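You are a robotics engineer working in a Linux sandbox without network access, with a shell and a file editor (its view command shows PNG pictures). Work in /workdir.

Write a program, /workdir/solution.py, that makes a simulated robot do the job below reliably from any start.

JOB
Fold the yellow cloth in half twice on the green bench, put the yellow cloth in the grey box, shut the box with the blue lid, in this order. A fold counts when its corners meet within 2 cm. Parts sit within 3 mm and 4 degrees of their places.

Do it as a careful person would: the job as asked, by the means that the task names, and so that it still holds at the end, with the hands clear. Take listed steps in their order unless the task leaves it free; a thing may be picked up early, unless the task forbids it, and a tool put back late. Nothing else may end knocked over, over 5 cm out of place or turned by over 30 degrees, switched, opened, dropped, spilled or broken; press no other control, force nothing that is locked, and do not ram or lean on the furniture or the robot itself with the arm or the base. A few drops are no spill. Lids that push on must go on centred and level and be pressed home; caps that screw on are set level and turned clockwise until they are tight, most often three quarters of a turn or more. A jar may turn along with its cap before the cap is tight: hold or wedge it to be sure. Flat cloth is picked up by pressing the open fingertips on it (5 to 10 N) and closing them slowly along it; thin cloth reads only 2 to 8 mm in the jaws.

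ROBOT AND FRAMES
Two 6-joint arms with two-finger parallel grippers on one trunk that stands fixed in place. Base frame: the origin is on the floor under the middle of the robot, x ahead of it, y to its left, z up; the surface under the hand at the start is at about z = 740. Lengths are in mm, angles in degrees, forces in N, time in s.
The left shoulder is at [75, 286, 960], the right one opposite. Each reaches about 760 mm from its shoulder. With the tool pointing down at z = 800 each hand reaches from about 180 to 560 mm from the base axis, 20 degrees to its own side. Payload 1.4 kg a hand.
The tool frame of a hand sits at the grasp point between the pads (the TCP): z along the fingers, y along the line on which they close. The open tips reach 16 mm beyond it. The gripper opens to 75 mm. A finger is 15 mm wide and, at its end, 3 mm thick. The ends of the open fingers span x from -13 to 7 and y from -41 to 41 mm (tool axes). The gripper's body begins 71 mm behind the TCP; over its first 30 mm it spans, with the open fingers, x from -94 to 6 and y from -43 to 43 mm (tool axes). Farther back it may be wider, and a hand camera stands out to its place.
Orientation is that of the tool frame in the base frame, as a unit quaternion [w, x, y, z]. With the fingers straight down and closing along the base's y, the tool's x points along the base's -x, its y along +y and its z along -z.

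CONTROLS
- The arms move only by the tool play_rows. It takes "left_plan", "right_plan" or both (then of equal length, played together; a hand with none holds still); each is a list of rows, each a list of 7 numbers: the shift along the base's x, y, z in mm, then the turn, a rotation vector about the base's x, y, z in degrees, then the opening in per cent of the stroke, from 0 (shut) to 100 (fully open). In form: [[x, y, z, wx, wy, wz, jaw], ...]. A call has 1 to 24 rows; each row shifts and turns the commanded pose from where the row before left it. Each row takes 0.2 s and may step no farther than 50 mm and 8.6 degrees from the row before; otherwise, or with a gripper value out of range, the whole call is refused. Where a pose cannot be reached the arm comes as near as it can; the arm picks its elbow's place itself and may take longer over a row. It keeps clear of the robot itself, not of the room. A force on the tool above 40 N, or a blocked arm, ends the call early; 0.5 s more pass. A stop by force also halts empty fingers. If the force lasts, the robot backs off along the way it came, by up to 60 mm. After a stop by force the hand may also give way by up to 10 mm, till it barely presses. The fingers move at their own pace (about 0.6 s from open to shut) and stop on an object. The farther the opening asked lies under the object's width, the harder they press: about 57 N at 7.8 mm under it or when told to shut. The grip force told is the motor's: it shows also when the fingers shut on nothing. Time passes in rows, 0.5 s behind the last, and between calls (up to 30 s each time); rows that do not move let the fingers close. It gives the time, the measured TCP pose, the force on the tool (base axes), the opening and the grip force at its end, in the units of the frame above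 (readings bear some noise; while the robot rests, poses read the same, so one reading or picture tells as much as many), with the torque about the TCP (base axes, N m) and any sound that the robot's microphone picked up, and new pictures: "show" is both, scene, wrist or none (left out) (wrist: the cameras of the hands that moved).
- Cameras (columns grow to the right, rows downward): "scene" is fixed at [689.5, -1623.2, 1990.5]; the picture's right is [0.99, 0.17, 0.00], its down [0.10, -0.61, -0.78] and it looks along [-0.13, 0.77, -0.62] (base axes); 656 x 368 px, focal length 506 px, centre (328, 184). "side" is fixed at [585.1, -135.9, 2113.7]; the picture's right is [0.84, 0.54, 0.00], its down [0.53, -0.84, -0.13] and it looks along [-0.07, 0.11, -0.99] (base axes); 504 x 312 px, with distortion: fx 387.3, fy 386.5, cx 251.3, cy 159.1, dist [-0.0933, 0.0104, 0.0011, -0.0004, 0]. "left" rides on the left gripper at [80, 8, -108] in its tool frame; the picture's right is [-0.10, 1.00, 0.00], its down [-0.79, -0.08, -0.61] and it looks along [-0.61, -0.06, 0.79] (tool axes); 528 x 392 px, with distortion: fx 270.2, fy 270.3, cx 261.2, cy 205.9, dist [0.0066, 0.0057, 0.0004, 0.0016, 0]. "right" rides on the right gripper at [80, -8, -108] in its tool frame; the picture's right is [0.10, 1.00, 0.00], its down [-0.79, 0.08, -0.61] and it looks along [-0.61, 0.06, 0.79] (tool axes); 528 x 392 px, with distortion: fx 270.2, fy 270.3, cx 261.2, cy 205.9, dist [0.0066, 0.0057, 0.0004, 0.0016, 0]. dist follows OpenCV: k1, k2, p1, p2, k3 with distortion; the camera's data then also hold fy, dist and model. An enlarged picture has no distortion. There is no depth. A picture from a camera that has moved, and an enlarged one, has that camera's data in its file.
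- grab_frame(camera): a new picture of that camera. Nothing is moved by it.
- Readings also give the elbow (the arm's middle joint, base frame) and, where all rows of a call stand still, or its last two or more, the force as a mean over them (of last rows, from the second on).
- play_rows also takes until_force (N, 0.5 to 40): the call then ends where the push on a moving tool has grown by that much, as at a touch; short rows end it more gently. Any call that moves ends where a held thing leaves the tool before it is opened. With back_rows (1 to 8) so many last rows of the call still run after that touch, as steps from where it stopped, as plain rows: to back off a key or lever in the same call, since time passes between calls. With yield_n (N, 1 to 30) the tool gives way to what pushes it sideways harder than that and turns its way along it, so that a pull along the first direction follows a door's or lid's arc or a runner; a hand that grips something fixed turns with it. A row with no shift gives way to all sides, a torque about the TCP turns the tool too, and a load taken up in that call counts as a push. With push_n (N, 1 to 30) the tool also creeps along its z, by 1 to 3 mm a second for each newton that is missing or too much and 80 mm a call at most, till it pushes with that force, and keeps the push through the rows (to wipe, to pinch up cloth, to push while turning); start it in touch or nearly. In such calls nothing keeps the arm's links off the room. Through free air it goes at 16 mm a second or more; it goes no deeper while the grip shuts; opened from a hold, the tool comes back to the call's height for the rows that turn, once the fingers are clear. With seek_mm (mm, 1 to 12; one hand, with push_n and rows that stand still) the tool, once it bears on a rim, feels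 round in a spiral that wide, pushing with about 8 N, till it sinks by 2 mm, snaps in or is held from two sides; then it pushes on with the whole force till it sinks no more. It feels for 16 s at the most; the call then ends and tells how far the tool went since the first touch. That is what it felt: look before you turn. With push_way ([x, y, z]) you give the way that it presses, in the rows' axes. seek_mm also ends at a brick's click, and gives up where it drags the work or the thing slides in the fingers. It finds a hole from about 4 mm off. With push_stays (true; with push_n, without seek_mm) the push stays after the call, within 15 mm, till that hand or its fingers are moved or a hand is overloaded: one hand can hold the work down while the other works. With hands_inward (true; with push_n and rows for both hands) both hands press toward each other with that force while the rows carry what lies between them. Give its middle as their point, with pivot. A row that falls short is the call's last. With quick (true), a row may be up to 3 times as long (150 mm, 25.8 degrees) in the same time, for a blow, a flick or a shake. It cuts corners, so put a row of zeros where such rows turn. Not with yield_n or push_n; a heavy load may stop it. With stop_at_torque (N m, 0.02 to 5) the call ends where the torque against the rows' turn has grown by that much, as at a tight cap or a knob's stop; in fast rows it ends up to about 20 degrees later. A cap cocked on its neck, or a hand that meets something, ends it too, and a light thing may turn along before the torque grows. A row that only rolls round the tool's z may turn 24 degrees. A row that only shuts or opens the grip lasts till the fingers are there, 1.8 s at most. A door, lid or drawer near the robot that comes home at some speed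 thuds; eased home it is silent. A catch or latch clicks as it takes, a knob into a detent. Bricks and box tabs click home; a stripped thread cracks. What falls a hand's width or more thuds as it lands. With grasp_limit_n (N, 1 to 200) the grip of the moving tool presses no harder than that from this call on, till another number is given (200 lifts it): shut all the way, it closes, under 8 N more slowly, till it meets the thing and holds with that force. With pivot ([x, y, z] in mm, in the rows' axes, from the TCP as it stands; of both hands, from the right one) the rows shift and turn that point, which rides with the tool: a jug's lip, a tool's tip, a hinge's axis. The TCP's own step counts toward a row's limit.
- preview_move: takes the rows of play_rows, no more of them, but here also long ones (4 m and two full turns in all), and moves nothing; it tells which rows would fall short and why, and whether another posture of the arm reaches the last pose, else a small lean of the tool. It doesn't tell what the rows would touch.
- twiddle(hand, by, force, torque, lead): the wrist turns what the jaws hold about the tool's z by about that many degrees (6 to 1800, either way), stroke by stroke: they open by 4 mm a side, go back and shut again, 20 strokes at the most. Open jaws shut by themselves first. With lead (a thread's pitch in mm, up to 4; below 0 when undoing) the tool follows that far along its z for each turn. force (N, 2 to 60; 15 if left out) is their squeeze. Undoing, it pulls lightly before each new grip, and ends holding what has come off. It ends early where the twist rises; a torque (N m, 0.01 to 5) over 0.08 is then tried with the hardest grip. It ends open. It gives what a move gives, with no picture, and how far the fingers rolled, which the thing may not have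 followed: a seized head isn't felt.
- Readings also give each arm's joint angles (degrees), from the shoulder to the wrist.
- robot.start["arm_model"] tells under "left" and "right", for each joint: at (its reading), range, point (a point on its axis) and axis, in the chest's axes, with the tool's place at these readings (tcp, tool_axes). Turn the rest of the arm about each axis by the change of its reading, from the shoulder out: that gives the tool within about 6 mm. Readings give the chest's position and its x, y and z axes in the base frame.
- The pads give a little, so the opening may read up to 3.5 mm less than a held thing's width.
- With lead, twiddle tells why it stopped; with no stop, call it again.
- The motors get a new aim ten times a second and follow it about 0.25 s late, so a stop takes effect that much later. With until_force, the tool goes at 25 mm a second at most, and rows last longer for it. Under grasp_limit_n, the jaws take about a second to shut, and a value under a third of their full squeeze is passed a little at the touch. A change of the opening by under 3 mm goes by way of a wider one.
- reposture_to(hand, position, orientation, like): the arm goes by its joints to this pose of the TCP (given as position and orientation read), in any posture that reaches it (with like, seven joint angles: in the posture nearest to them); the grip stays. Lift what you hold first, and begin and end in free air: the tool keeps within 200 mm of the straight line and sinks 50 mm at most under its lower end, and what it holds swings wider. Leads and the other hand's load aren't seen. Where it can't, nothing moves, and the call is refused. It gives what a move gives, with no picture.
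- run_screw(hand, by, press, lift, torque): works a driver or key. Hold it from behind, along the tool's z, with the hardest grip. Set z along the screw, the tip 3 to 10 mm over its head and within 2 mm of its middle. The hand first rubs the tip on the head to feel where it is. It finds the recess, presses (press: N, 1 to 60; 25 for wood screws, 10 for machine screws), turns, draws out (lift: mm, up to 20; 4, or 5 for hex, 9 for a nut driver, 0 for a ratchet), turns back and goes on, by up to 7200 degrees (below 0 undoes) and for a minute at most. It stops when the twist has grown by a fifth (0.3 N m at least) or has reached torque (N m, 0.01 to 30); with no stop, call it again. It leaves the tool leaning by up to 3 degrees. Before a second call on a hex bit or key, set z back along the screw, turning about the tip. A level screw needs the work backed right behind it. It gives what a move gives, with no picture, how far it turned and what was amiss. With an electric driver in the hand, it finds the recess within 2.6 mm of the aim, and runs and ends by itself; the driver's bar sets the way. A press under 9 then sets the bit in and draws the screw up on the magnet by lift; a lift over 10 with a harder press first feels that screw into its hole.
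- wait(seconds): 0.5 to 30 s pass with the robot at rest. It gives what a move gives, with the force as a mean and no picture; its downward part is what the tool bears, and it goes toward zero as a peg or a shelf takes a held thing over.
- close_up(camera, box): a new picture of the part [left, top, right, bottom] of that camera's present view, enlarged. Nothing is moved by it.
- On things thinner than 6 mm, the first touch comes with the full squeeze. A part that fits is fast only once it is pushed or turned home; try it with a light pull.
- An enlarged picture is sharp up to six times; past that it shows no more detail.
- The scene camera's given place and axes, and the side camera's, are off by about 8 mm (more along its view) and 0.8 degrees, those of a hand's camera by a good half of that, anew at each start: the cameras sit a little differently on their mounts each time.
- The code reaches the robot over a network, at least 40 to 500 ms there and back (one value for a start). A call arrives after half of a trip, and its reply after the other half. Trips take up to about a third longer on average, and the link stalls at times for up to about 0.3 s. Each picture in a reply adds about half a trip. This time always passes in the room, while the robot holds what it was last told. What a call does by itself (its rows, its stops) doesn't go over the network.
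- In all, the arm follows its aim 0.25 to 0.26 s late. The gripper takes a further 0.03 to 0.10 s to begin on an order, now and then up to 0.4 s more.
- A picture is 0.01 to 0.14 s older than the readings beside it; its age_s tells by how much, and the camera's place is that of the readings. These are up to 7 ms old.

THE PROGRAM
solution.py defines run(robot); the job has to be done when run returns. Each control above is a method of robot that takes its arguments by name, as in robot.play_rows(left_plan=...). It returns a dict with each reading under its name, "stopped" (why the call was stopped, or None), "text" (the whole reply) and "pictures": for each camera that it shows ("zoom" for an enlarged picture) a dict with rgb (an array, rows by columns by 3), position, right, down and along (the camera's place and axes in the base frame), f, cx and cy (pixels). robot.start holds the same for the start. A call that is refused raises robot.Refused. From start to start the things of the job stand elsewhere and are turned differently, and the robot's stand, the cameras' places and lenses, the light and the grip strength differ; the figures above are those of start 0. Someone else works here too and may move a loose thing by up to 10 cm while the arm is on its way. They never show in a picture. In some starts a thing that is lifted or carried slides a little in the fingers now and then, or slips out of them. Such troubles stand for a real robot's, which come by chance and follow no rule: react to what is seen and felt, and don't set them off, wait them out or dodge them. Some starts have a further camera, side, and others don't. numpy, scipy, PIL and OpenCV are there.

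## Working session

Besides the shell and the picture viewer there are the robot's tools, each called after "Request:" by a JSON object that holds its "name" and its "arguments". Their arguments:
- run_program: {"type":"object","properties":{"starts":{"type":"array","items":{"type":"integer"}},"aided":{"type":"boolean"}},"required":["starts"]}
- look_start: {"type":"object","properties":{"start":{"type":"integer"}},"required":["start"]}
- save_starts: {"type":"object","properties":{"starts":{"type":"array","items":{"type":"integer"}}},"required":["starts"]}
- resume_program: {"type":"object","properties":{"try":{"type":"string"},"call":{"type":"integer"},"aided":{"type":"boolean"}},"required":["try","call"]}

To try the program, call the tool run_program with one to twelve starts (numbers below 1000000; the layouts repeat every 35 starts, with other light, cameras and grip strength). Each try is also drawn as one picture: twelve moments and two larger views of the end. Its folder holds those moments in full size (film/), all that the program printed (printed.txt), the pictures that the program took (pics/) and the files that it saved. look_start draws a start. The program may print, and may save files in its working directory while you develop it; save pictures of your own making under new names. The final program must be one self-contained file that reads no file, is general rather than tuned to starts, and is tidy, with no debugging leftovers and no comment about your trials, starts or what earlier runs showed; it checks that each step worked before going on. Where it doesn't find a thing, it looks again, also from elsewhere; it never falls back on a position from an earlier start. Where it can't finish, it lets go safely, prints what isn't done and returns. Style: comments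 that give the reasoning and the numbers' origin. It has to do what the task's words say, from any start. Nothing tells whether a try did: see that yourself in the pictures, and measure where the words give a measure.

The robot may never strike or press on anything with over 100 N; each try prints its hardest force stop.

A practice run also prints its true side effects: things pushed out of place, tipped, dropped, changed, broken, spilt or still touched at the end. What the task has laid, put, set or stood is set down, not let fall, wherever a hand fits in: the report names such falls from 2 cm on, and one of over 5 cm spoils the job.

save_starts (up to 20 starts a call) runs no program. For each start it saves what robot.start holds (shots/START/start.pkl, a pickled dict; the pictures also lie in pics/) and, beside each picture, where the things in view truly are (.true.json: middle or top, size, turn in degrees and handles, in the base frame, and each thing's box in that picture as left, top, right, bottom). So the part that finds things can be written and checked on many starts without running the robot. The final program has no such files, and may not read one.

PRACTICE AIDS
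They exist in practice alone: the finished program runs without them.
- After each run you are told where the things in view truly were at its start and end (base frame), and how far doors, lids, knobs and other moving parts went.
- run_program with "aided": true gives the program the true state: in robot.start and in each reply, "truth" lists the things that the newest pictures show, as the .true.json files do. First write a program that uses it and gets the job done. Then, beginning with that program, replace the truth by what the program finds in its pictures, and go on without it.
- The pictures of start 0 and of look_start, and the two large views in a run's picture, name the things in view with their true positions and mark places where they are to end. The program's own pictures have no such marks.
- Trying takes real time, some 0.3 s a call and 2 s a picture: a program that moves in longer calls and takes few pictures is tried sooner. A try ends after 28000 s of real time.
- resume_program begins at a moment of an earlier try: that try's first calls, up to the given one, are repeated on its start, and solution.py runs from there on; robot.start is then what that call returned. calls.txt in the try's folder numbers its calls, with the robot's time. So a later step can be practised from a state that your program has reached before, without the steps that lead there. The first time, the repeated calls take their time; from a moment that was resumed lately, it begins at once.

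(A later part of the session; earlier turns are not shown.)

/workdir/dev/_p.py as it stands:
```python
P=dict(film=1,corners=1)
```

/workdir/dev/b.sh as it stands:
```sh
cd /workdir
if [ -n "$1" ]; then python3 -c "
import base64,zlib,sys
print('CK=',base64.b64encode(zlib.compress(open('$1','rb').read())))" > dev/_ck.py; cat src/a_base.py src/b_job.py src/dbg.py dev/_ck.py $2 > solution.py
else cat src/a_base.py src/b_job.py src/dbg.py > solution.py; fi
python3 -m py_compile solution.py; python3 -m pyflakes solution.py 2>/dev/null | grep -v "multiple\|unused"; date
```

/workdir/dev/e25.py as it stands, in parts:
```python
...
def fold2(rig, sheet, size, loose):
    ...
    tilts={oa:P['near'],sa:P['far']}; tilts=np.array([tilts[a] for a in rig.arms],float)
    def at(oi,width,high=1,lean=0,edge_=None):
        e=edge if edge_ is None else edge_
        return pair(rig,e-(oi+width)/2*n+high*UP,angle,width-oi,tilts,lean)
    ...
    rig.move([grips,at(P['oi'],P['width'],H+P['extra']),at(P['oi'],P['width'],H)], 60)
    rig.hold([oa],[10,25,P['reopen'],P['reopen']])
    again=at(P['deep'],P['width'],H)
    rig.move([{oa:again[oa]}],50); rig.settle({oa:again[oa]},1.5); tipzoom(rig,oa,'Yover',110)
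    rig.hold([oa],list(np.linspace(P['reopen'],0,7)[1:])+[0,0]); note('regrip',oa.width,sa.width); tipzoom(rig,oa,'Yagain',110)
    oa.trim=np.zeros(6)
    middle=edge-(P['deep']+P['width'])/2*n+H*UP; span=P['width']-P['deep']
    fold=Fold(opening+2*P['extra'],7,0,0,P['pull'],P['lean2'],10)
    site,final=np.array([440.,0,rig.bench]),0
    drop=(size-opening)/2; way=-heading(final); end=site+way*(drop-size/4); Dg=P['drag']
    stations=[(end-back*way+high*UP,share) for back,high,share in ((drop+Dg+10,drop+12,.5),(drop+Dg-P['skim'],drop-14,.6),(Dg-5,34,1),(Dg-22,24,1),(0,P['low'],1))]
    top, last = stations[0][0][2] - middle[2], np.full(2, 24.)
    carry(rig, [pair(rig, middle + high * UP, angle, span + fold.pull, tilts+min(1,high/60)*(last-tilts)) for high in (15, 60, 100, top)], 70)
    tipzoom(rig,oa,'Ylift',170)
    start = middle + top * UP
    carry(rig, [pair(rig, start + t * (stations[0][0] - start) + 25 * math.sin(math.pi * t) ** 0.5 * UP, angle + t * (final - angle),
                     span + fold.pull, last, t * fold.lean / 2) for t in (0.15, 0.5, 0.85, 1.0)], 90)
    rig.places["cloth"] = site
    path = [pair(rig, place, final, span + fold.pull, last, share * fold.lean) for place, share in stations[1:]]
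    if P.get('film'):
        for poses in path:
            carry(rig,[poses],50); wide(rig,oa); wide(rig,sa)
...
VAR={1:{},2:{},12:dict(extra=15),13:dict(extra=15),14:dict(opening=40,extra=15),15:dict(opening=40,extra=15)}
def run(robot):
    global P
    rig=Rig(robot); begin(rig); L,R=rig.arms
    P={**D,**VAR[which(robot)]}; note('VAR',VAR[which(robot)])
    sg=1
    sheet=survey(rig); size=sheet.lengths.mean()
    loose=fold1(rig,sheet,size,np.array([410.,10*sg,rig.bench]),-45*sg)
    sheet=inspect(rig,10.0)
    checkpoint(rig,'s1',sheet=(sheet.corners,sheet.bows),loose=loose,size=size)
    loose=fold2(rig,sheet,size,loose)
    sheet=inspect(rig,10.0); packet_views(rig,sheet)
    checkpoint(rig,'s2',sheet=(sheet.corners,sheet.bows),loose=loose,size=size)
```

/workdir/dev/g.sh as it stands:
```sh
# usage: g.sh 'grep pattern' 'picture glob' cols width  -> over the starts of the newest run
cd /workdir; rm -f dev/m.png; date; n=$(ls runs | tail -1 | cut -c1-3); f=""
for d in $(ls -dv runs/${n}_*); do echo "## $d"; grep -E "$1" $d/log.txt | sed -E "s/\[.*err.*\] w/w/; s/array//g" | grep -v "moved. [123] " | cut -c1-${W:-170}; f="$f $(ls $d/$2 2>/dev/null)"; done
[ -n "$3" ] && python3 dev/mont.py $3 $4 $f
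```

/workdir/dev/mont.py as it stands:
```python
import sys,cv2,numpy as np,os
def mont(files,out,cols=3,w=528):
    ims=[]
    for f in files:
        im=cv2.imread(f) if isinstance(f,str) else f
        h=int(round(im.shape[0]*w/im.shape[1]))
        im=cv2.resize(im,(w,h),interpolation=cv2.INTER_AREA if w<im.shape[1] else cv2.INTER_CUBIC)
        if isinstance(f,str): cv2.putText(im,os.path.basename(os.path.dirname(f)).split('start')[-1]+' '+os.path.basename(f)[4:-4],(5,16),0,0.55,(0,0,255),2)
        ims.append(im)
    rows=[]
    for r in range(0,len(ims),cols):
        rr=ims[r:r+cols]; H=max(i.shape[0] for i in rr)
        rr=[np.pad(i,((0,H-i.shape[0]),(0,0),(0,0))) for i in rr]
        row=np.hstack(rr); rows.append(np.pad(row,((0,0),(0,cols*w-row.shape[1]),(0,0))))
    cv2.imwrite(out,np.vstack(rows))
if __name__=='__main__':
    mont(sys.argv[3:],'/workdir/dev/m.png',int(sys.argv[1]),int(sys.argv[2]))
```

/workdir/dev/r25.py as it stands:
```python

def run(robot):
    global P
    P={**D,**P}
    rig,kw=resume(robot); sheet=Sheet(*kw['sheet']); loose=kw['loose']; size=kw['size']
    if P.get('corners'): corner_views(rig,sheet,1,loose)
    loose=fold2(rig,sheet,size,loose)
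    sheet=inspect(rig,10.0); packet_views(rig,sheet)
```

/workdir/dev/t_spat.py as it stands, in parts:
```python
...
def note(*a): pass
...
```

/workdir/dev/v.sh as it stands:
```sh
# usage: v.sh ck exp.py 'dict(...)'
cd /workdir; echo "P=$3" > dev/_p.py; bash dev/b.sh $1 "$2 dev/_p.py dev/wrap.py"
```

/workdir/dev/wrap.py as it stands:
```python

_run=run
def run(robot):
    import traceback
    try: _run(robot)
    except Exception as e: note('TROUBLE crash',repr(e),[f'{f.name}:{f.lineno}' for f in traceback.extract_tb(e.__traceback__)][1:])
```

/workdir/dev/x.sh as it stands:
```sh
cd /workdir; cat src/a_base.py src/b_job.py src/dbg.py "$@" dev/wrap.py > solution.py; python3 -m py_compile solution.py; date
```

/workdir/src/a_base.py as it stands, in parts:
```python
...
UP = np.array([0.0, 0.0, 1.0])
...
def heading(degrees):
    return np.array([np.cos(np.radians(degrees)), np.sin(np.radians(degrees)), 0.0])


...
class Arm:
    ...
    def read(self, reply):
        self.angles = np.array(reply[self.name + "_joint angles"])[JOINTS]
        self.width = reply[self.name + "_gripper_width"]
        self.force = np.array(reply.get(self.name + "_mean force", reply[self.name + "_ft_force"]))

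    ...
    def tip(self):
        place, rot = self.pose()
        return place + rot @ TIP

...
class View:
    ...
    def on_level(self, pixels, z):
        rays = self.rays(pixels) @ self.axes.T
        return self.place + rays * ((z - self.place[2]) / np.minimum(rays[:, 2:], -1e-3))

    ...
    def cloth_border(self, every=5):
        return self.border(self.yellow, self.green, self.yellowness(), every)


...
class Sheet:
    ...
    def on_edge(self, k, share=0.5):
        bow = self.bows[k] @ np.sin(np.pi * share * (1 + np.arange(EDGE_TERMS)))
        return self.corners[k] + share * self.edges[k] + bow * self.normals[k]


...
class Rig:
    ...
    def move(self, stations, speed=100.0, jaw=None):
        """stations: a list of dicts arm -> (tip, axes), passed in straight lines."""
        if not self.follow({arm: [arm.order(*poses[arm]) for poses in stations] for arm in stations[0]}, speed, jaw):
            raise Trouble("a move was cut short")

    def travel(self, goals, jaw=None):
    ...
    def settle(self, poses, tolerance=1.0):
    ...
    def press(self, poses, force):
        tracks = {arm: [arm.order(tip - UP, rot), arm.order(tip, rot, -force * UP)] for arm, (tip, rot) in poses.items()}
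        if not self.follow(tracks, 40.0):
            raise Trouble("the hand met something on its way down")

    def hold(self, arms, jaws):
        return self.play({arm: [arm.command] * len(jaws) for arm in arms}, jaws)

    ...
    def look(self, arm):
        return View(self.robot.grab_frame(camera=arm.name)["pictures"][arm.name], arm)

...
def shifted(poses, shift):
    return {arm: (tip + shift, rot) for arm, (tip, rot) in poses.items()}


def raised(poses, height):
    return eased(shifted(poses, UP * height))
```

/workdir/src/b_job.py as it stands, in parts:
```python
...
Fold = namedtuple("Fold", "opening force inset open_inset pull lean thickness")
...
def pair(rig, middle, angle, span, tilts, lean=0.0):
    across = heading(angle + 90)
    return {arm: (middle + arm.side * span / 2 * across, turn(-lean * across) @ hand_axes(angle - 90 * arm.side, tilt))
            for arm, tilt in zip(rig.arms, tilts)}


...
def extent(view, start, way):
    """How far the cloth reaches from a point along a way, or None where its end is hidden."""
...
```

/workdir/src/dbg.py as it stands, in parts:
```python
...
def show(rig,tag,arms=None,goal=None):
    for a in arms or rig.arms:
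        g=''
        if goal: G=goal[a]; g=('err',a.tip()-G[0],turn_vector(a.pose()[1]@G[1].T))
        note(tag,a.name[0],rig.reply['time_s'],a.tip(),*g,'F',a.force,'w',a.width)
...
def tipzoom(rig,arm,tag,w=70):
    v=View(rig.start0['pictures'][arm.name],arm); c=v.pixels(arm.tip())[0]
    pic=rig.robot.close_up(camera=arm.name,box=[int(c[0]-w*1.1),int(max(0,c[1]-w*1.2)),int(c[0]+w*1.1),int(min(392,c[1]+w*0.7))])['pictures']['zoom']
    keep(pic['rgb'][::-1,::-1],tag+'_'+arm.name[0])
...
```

Request:
{"name": "resume_program", "arguments": {"try": "044_start2", "call": 43, "aided": true}}

```text
start 2: the program ran to its end; ended at 78 s after 7 calls; force stops 0; side effects: none; picture: runs/045_start2/film.png
truly, at the start (base frame, mm): yellow cloth middle [447.0, -26.0, 741.0]; green bench top [549.0, -50.0, 740.0], turned -90.0 degrees; box top [400.0, -370.0, 744.0], turned -90.0 degrees; blue lid middle [412.0, 326.0, 758.0], turned -103.0 degrees; grey box middle [400.0, -370.0, 762.0], turned -90.0 degrees
truly, at the end (base frame, mm): yellow cloth middle [415.0, 14.0, 742.0]; green bench top [549.0, -50.0, 740.0], turned -90.0 degrees; box top [400.0, -370.0, 744.0], turned -90.0 degrees; blue lid middle [412.0, 326.0, 758.0], turned -103.0 degrees; grey box middle [400.0, -370.0, 762.0], turned -90.0 degrees
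```

```bash
cd /workdir && d=$(ls -d runs/* | tail -1); grep -E "TROUBLE|regrip|edge again" $d/log.txt; python3 dev/mont.py 4 480 $d/z*_Xc1.png $d/z*_Xpacket.png $d/z*_Xside.png $d/z*_W?.png
```

```text
TROUBLE crash Trouble('a move was cut short') ['run:1400', 'fold2:1321', 'move:571'][ WARN:0@0.090] global loadsave.cpp:275 findDecoder imread_('runs/045_start2/z*_Xpacket.png'): can't open/read file: check file path/integrity
Traceback (most recent call last):
  File "/workdir/dev/mont.py", line 17, in <module>
    mont(sys.argv[3:],'/workdir/dev/m.png',int(sys.argv[1]),int(sys.argv[2]))
    ~~~~^^^^^^^^^^^^^^^^^^^^^^^^^^^^^^^^^^^^^^^^^^^^^^^^^^^^^^^^^^^^^^^^^^^^^
  File "/workdir/dev/mont.py", line 6, in mont
    h=int(round(im.shape[0]*w/im.shape[1]))
                ^^^^^^^^
AttributeError: 'NoneType' object has no attribute 'shape'
```

View /workdir/dev/m.png

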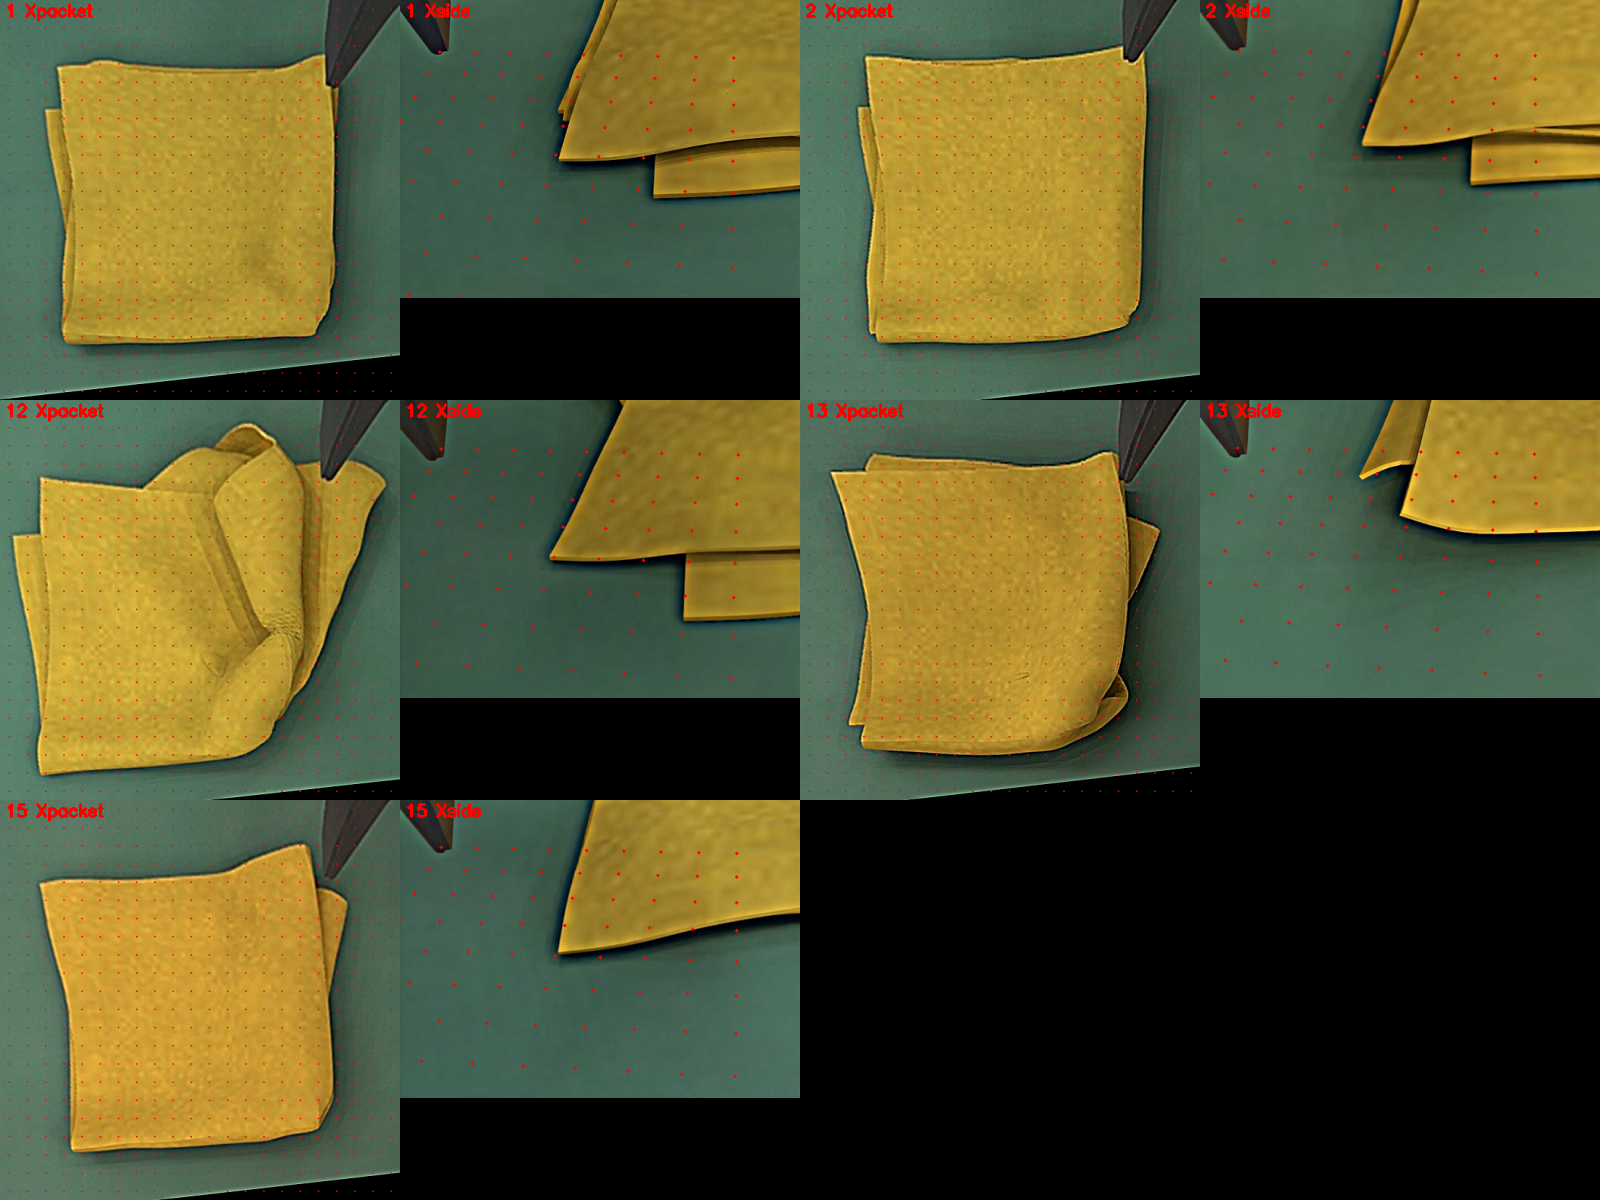

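```bash
cd /workdir && d=$(ls -d runs/* | tail -1); cat $d/log.txt | cut -c1-260; sed -i 's/^    ims=\[\]/    ims=[]; files=[f for f in files if not isinstance(f,str) or os.path.exists(f)]\n    if os.path.exists(out): os.remove(out)\n    if not files: return/' dev/mont.py; python3 dev/mont.py 4 350 $d/z*_Xc1.png
```

```text
  [moved] 44 75.1 yellow cloth [415.0, 14.0, 742.0] 
  [moved] 44 75.1 blue lid [412.0, 326.0, 758.0] -103.0
  [moved] 44 75.1 grey box [400.0, -370.0, 762.0] -90.0
STOPPED 77.5 ['left hand short: row 6 (row 6: the arm would meet the other arm; short by 11.0 mm and 2.0 degrees)'] [53.8, 53.8]
STOPPED 78.2 ['left hand short: row 1 (row 1: the arm would meet the other arm; short by 8.0 mm and 1.0 degrees)'] [53.8, 53.8]
TROUBLE crash Trouble('a move was cut short') ['run:1400', 'fold2:1321', 'move:571']
```

View /workdir/dev/m.png

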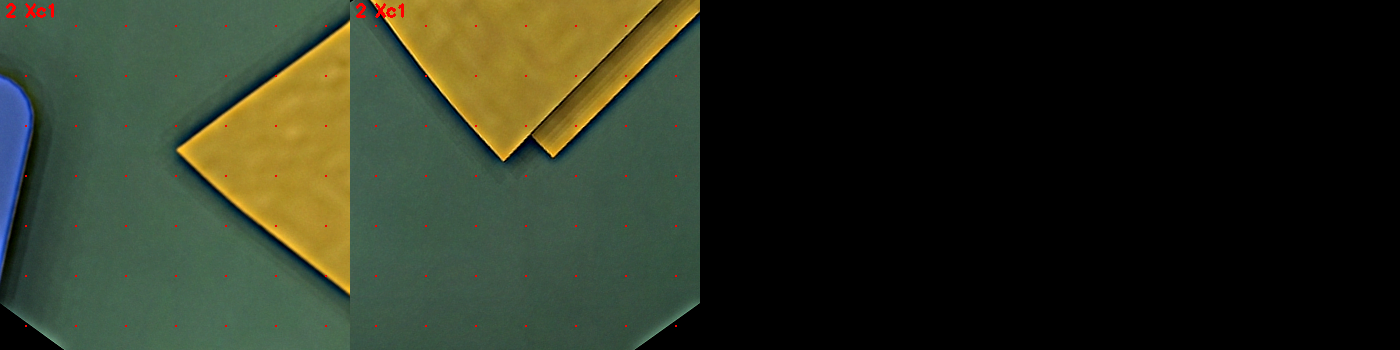

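```bash
cd /workdir && bash dev/v.sh runs/044_start2/s1_43.ck "dev/e25.py dev/r25.py" 'dict(film=1)'
```

```text
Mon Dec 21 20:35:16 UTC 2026
```

Request:
{"name": "resume_program", "arguments": {"try": "044_start2", "call": 43, "aided": true}}

```text
start 2: the program ran to its end; ended at 139 s after 50 calls; force stops 0; side effects: none; picture: runs/046_start2/film.png
truly, at the start (base frame, mm): yellow cloth middle [447.0, -26.0, 741.0]; green bench top [549.0, -50.0, 740.0], turned -90.0 degrees; box top [400.0, -370.0, 744.0], turned -90.0 degrees; blue lid middle [412.0, 326.0, 758.0], turned -103.0 degrees; grey box middle [400.0, -370.0, 762.0], turned -90.0 degrees
truly, at the end (base frame, mm): yellow cloth middle [441.0, 10.0, 745.0]; green bench top [549.0, -50.0, 740.0], turned -90.0 degrees; box top [400.0, -370.0, 744.0], turned -90.0 degrees; blue lid middle [412.0, 326.0, 758.0], turned -103.0 degrees; grey box middle [400.0, -370.0, 762.0], turned -90.0 degrees
```

```bash
cd /workdir && d=$(ls -d runs/* | tail -1); grep -E "TROUBLE|regrip|edge again" $d/log.txt; python3 dev/mont.py 4 480 $d/z*_W?.png $d/z*_Xpacket.png $d/z*_Xside.png 
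```

```text
edge again -6.78 -1.49 107 width 149.65 [145.8 301.1 150.8 304.7]
regrip 4.1 2.8
```

View /workdir/dev/m.png

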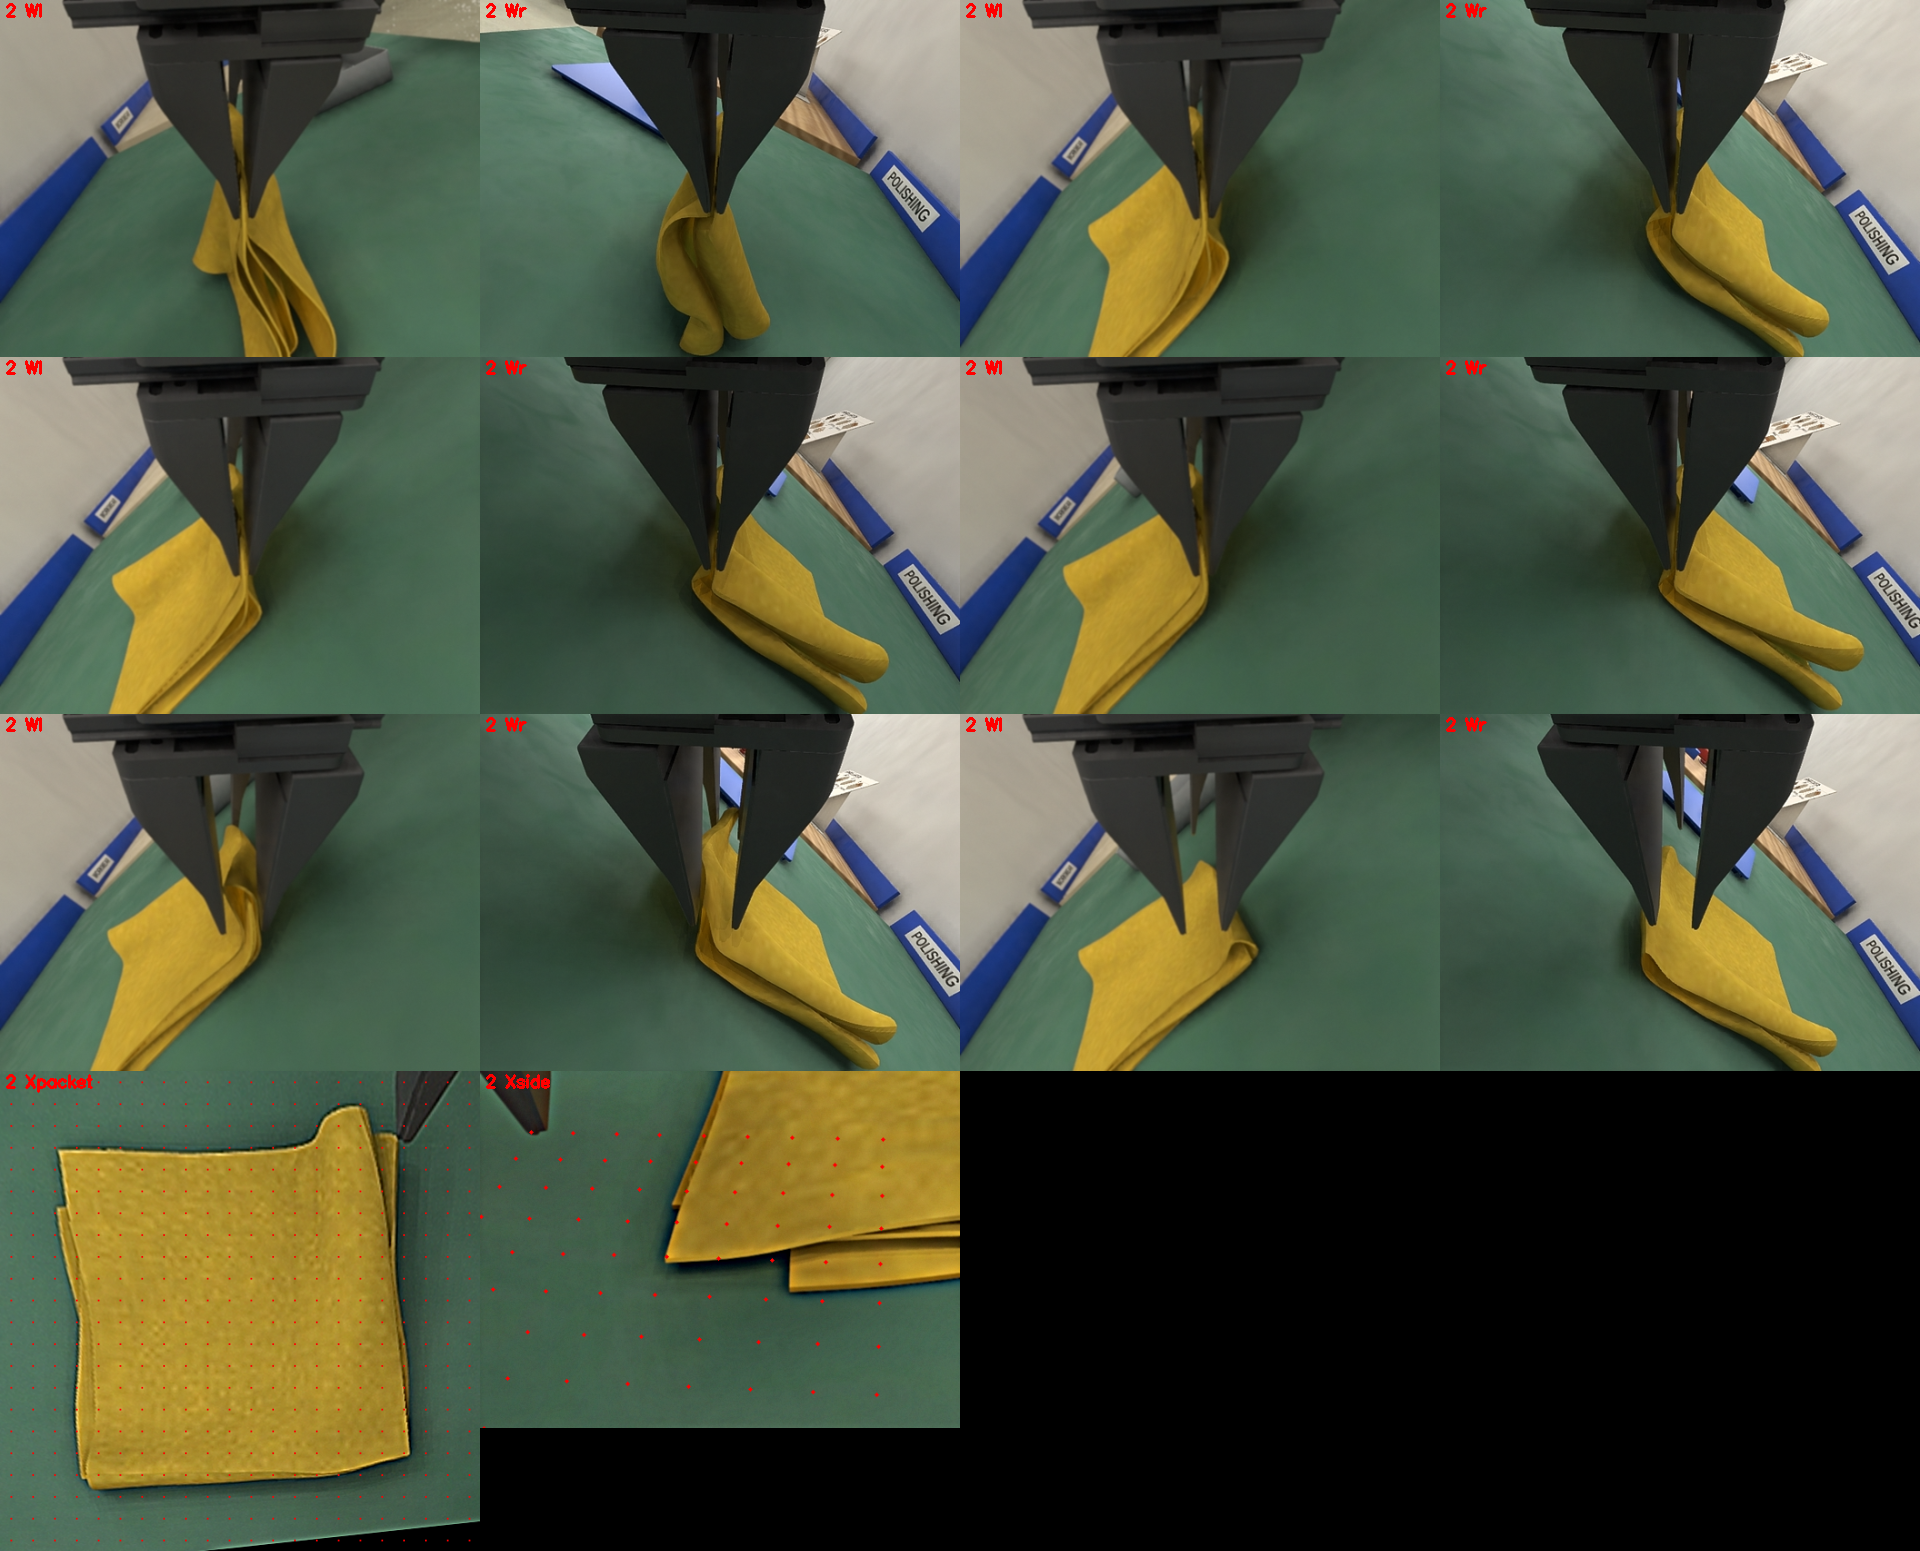

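```bash
cd /workdir && python3 - <<'EOF'
s=open('dev/e25.py').read()
a=s.index('    def at(oi,width'); b=s.index("    site,final=np.array([440.")
new='''    width=(edge-sheet.on_edge(s))@n; ends={oa:edge,sa:edge-width*n}; inward={oa:-n,sa:n}
    def at(oi,si,high=1):
        o,p=ends[oa]-oi*n,ends[sa]+si*n
        return pair(rig,(o+p)/2+high*UP,angle,(o-p)@n,tilts)
    rig.travel(raised(at(-10,-10),70),opening)
    rig.move([at(-6,-4,26)],80); rig.settle(at(-6,-4,26),2)
    for a in rig.arms:
        v=rig.look(a); pts=v.on_level(v.cloth_border(1),rig.bench+1)-ends[a]; pts=pts[(np.abs(pts@along)<opening/2+8)&(np.abs(pts@n)<16)]
        off=np.median(pts@inward[a]); note('edge again',a.name,off,len(pts),width)
        ends[a]=ends[a]+off*inward[a]
    grips=at(P['oi'],P['si'])
    rig.open_side=np.sign(loose[1])
    rig.move([shifted(grips, 9 * UP)], 80)
    rig.settle({oa:shifted(grips, 9 * UP)[oa]},0.7)
    rig.press(grips, P['force']); show(rig,'press',None,grips); tipzoom(rig,sa,'Ypress',110)
    def extents(tag):
        out=[]
        for a in rig.arms:
            v=rig.look(a); start=a.tip()*[1,1,0]+UP*(rig.bench+3)+(25 if a is oa else 35)*inward[a]
            out.append([extent(v,start,sg*heading(angle)) for sg in (-1,1)])
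        note('extents',tag,out)
    rig.hold(rig.arms, list(np.linspace(opening, 0, 2 + int(opening / 6))[1:]) + [0, 0]); show(rig,'shut',None,grips); tipzoom(rig,sa,'Yruck',110)
    extents('first')
    for arm in rig.arms: arm.trim = np.zeros(6)
    H=P['rehigh']
    rig.move([grips,at(P['oi'],P['si'],H+P['extra']),at(P['oi'],P['si'],H)], 60)
    rig.hold([oa],[10,25,P['reopen'],P['reopen']])
    again=at(P['deep'],P['si'],H)
    rig.move([{oa:at(P['oi'],P['si'],H+4)[oa]},{oa:at(P['deep'],P['si'],H+4)[oa]},{oa:again[oa]}],50); rig.settle({oa:again[oa]},1.5); tipzoom(rig,oa,'Yover',110)
    rig.hold([oa],list(np.linspace(P['reopen'],0,7)[1:])+[0,0]); note('regrip',oa.width,sa.width)
    extents('again')
    oa.trim=np.zeros(6)
    middle=(again[oa][0]+again[sa][0])/2; span=np.linalg.norm(again[oa][0]-again[sa][0])
    fold=Fold(opening+2*P['extra'],7,0,0,P['pull'],P['lean2'],10)
'''
s=s[:a]+new+s[b:]
s=s.replace("tipzoom(rig,oa,'Ylift',170)","tipzoom(rig,oa,'Ylift',170); tipzoom(rig,sa,'Ylift',170)")
s=s.replace("(Dg-5,34,1),(Dg-22,24,1),(0,P['low'],1)","(Dg-5,34,1),(Dg-30,22,1),(0,P['low'],1)")
a=s.index('D=dict('); b=s.index('def run(')
s=s[:a]+'''D=dict(off=2.5,lean=10,push=15,down=6,oi=4,si=7,far=12,near=28,opening=50,force=6,pull=3,lean2=45,rehigh=10,extra=4,reopen=44,deep=22,drag=90,skim=30,low=16)
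VAR={1:{},2:{},12:{},13:dict(opening=40),14:dict(opening=40),15:dict(opening=40)}
'''+s[b:]
open('dev/e25.py','w').write(s)
EOF
bash dev/x.sh dev/e25.py
```

```text
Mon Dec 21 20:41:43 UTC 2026
```

Request:
{"name": "run_program", "arguments": {"starts": [1,2,12,13,14,15], "aided": true}}

```text
start 1: the program ran to its end; ended at 124 s after 81 calls; force stops 0; side effects: none; picture: runs/047_start1/film.png
truly, at the start (base frame, mm): yellow cloth middle [479.0, -72.0, 741.0]; green bench top [599.0, -50.0, 740.0], turned -90.0 degrees; box top [450.0, -370.0, 744.0], turned -90.0 degrees; blue lid middle [436.0, 246.0, 758.0], turned 1.0 degrees; grey box middle [450.0, -370.0, 762.0], turned -90.0 degrees
truly, at the end (base frame, mm): yellow cloth middle [445.0, 1.0, 745.0]; green bench top [599.0, -50.0, 740.0], turned -90.0 degrees; box top [450.0, -370.0, 744.0], turned -90.0 degrees; blue lid middle [436.0, 246.0, 758.0], turned 1.0 degrees; grey box middle [450.0, -370.0, 762.0], turned -90.0 degrees

start 2: the program ran to its end; ended at 127 s after 88 calls; force stops 0; side effects: none; picture: runs/047_start2/film.png
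truly, at the start (base frame, mm): yellow cloth middle [447.0, -26.0, 741.0]; green bench top [549.0, -50.0, 740.0], turned -90.0 degrees; box top [400.0, -370.0, 744.0], turned -90.0 degrees; blue lid middle [412.0, 326.0, 758.0], turned -103.0 degrees; grey box middle [400.0, -370.0, 762.0], turned -90.0 degrees
truly, at the end (base frame, mm): yellow cloth middle [443.0, -1.0, 746.0]; green bench top [549.0, -50.0, 740.0], turned -90.0 degrees; box top [400.0, -370.0, 744.0], turned -90.0 degrees; blue lid middle [412.0, 326.0, 758.0], turned -103.0 degrees; grey box middle [400.0, -370.0, 762.0], turned -90.0 degrees

start 12: the program ran to its end; ended at 124 s after 83 calls; force stops 0; side effects: none; picture: runs/047_start12/film.png
truly, at the start (base frame, mm): yellow cloth middle [458.0, -19.0, 741.0]; green bench top [599.0, 0.0, 740.0], turned -90.0 degrees; box top [450.0, -320.0, 744.0], turned -90.0 degrees; blue lid middle [472.0, 371.0, 758.0], turned 111.0 degrees; grey box middle [450.0, -320.0, 762.0], turned -90.0 degrees
truly, at the end (base frame, mm): yellow cloth middle [446.0, -2.0, 750.0]; green bench top [599.0, 0.0, 740.0], turned -90.0 degrees; box top [450.0, -320.0, 744.0], turned -90.0 degrees; blue lid middle [472.0, 371.0, 758.0], turned 111.0 degrees; grey box middle [450.0, -320.0, 762.0], turned -90.0 degrees

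start 13: the program ran to its end; ended at 143 s after 86 calls; force stops 0; side effects: none; picture: runs/047_start13/film.png
truly, at the start (base frame, mm): yellow cloth middle [426.0, -17.0, 741.0]; green bench top [599.0, 0.0, 740.0], turned -90.0 degrees; box top [450.0, -320.0, 744.0], turned -90.0 degrees; blue lid middle [504.0, 355.0, 758.0], turned 124.0 degrees; grey box middle [450.0, -320.0, 762.0], turned -90.0 degrees
truly, at the end (base frame, mm): yellow cloth middle [437.0, 3.0, 747.0]; green bench top [599.0, 0.0, 740.0], turned -90.0 degrees; box top [450.0, -320.0, 744.0], turned -90.0 degrees; blue lid middle [504.0, 355.0, 758.0], turned 124.0 degrees; grey box middle [450.0, -320.0, 762.0], turned -90.0 degrees

start 14: the program ran to its end; ended at 133 s after 85 calls; force stops 0; side effects: none; picture: runs/047_start14/film.png
truly, at the start (base frame, mm): yellow cloth middle [416.0, -40.0, 741.0]; green bench top [549.0, -50.0, 740.0], turned -90.0 degrees; box top [400.0, -370.0, 744.0], turned -90.0 degrees; blue lid middle [440.0, 389.0, 758.0], turned -97.0 degrees; grey box middle [400.0, -370.0, 762.0], turned -90.0 degrees
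truly, at the end (base frame, mm): yellow cloth middle [462.0, -31.0, 750.0]; green bench top [549.0, -50.0, 740.0], turned -90.0 degrees; box top [400.0, -370.0, 744.0], turned -90.0 degrees; blue lid middle [440.0, 389.0, 758.0], turned -97.0 degrees; grey box middle [400.0, -370.0, 762.0], turned -90.0 degrees

start 15: the program ran to its end; ended at 154 s after 88 calls; force stops 0; side effects: none; picture: runs/047_start15/film.png
truly, at the start (base frame, mm): yellow cloth middle [434.0, -15.0, 741.0]; green bench top [599.0, 0.0, 740.0], turned -90.0 degrees; box top [450.0, -320.0, 744.0], turned -90.0 degrees; blue lid middle [448.0, 346.0, 758.0], turned -45.0 degrees; grey box middle [450.0, -320.0, 762.0], turned -90.0 degrees
truly, at the end (base frame, mm): yellow cloth middle [440.0, -3.0, 749.0]; green bench top [599.0, 0.0, 740.0], turned -90.0 degrees; box top [450.0, -320.0, 744.0], turned -90.0 degrees; blue lid middle [448.0, 346.0, 758.0], turned -45.0 degrees; grey box middle [450.0, -320.0, 762.0], turned -90.0 degrees
```

```bash
cd /workdir && bash dev/g.sh 'TROUBLE|STOPPED|extents|edge again|regrip' 'z*_X*.png' 6 300
```

```text
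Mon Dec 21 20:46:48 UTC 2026
## runs/047_start1
edge again left 2.49 101 151.18
edge again right 3.47 110 151.18
extents first [[130.0, None], [132.0, 144.0]]
regrip 3.8 2.2
extents again [[119.0, 120.0], [134.0, 144.0]]
## runs/047_start2
edge again left 2.17 106 149.74
edge again right 2.64 63 149.74
STOPPED 73.5 ['stopped in row 7 (right hand): the held thing left the tool; the commanded pose is now the measured one'] [10.2, 13.6]
extents first [[133.0, 132.0], [132.0, None]]
regrip 3.2 4.5
extents again [[124.0, 120.0], [136.0, None]]
## runs/047_start12
edge again left 1.31 110 147.96
edge again right 2.38 102 147.96
extents first [[133.0, 131.0], [129.0, 154.0]]
regrip 3.4 1.8
extents again [[125.0, 120.0], [126.0, 134.0]]
## runs/047_start13
edge again left 1.61 89 149.7
edge again right 1.02 35 149.7
extents first [[135.0, 131.0], [132.0, None]]
regrip 3.5 1.7
extents again [[125.0, 119.0], [131.0, 147.0]]
## runs/047_start14
edge again left 4.42 89 150.73
edge again right 2.92 88 150.73
extents first [[135.0, 138.0], [134.0, None]]
regrip 1.6 4.8
extents again [[152.0, 136.0], [136.0, None]]
## runs/047_start15
edge again left 1.4 92 149.82
edge again right 3.34 76 149.82
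STOPPED 101.0 ['stopped in row 6 (right hand): the held thing left the tool; the commanded pose is now the measured one'] [3.3, 5.1]
extents first [[134.0, 132.0], [132.0, 129.0]]
regrip 3.0 2.0
extents again [[122.0, 119.0], [132.0, 150.0]]
```

View /workdir/dev/m.png

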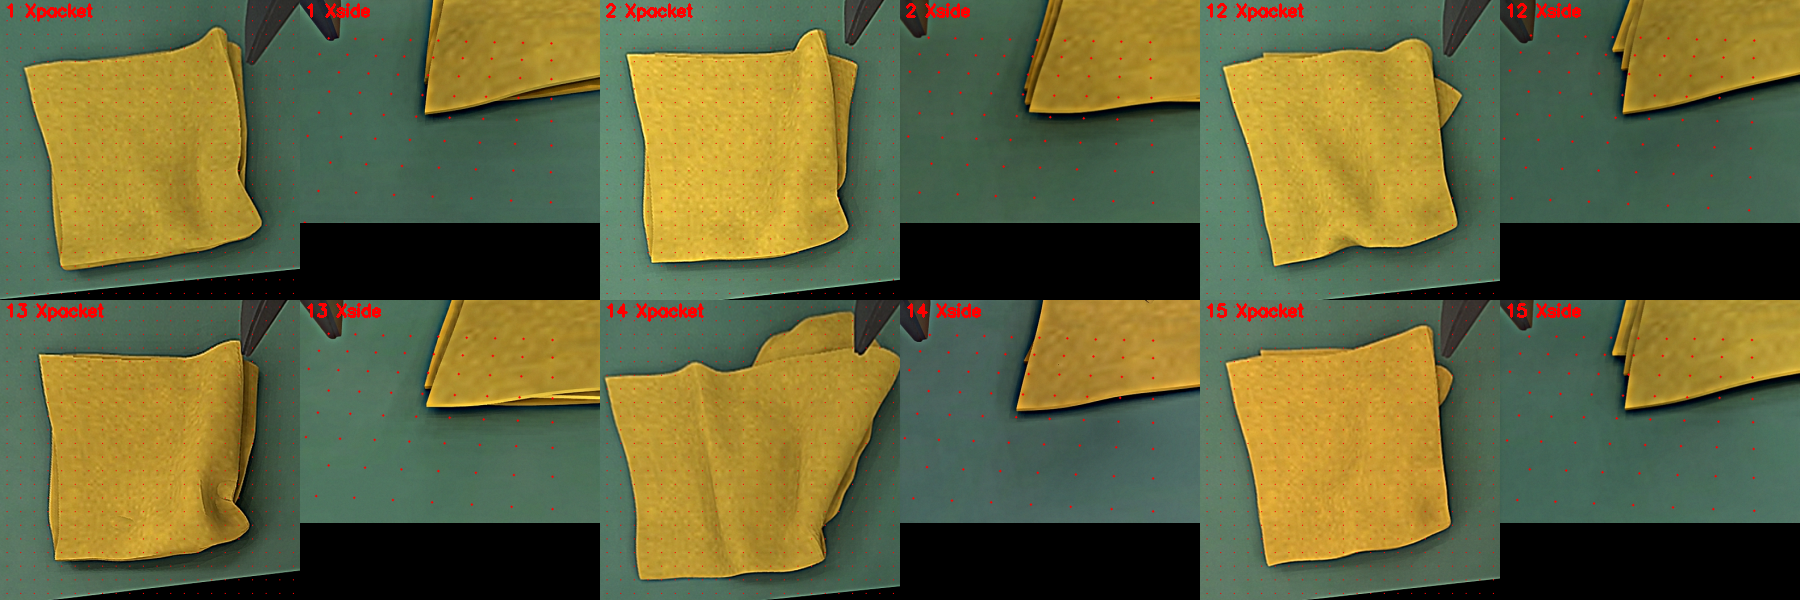

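```bash
cd /workdir && python3 dev/mont.py 5 320 $(for s in 1 2 12 14 15; do ls runs/047_start$s/z*_Y*.png; done)
```

```text
(no output)
```

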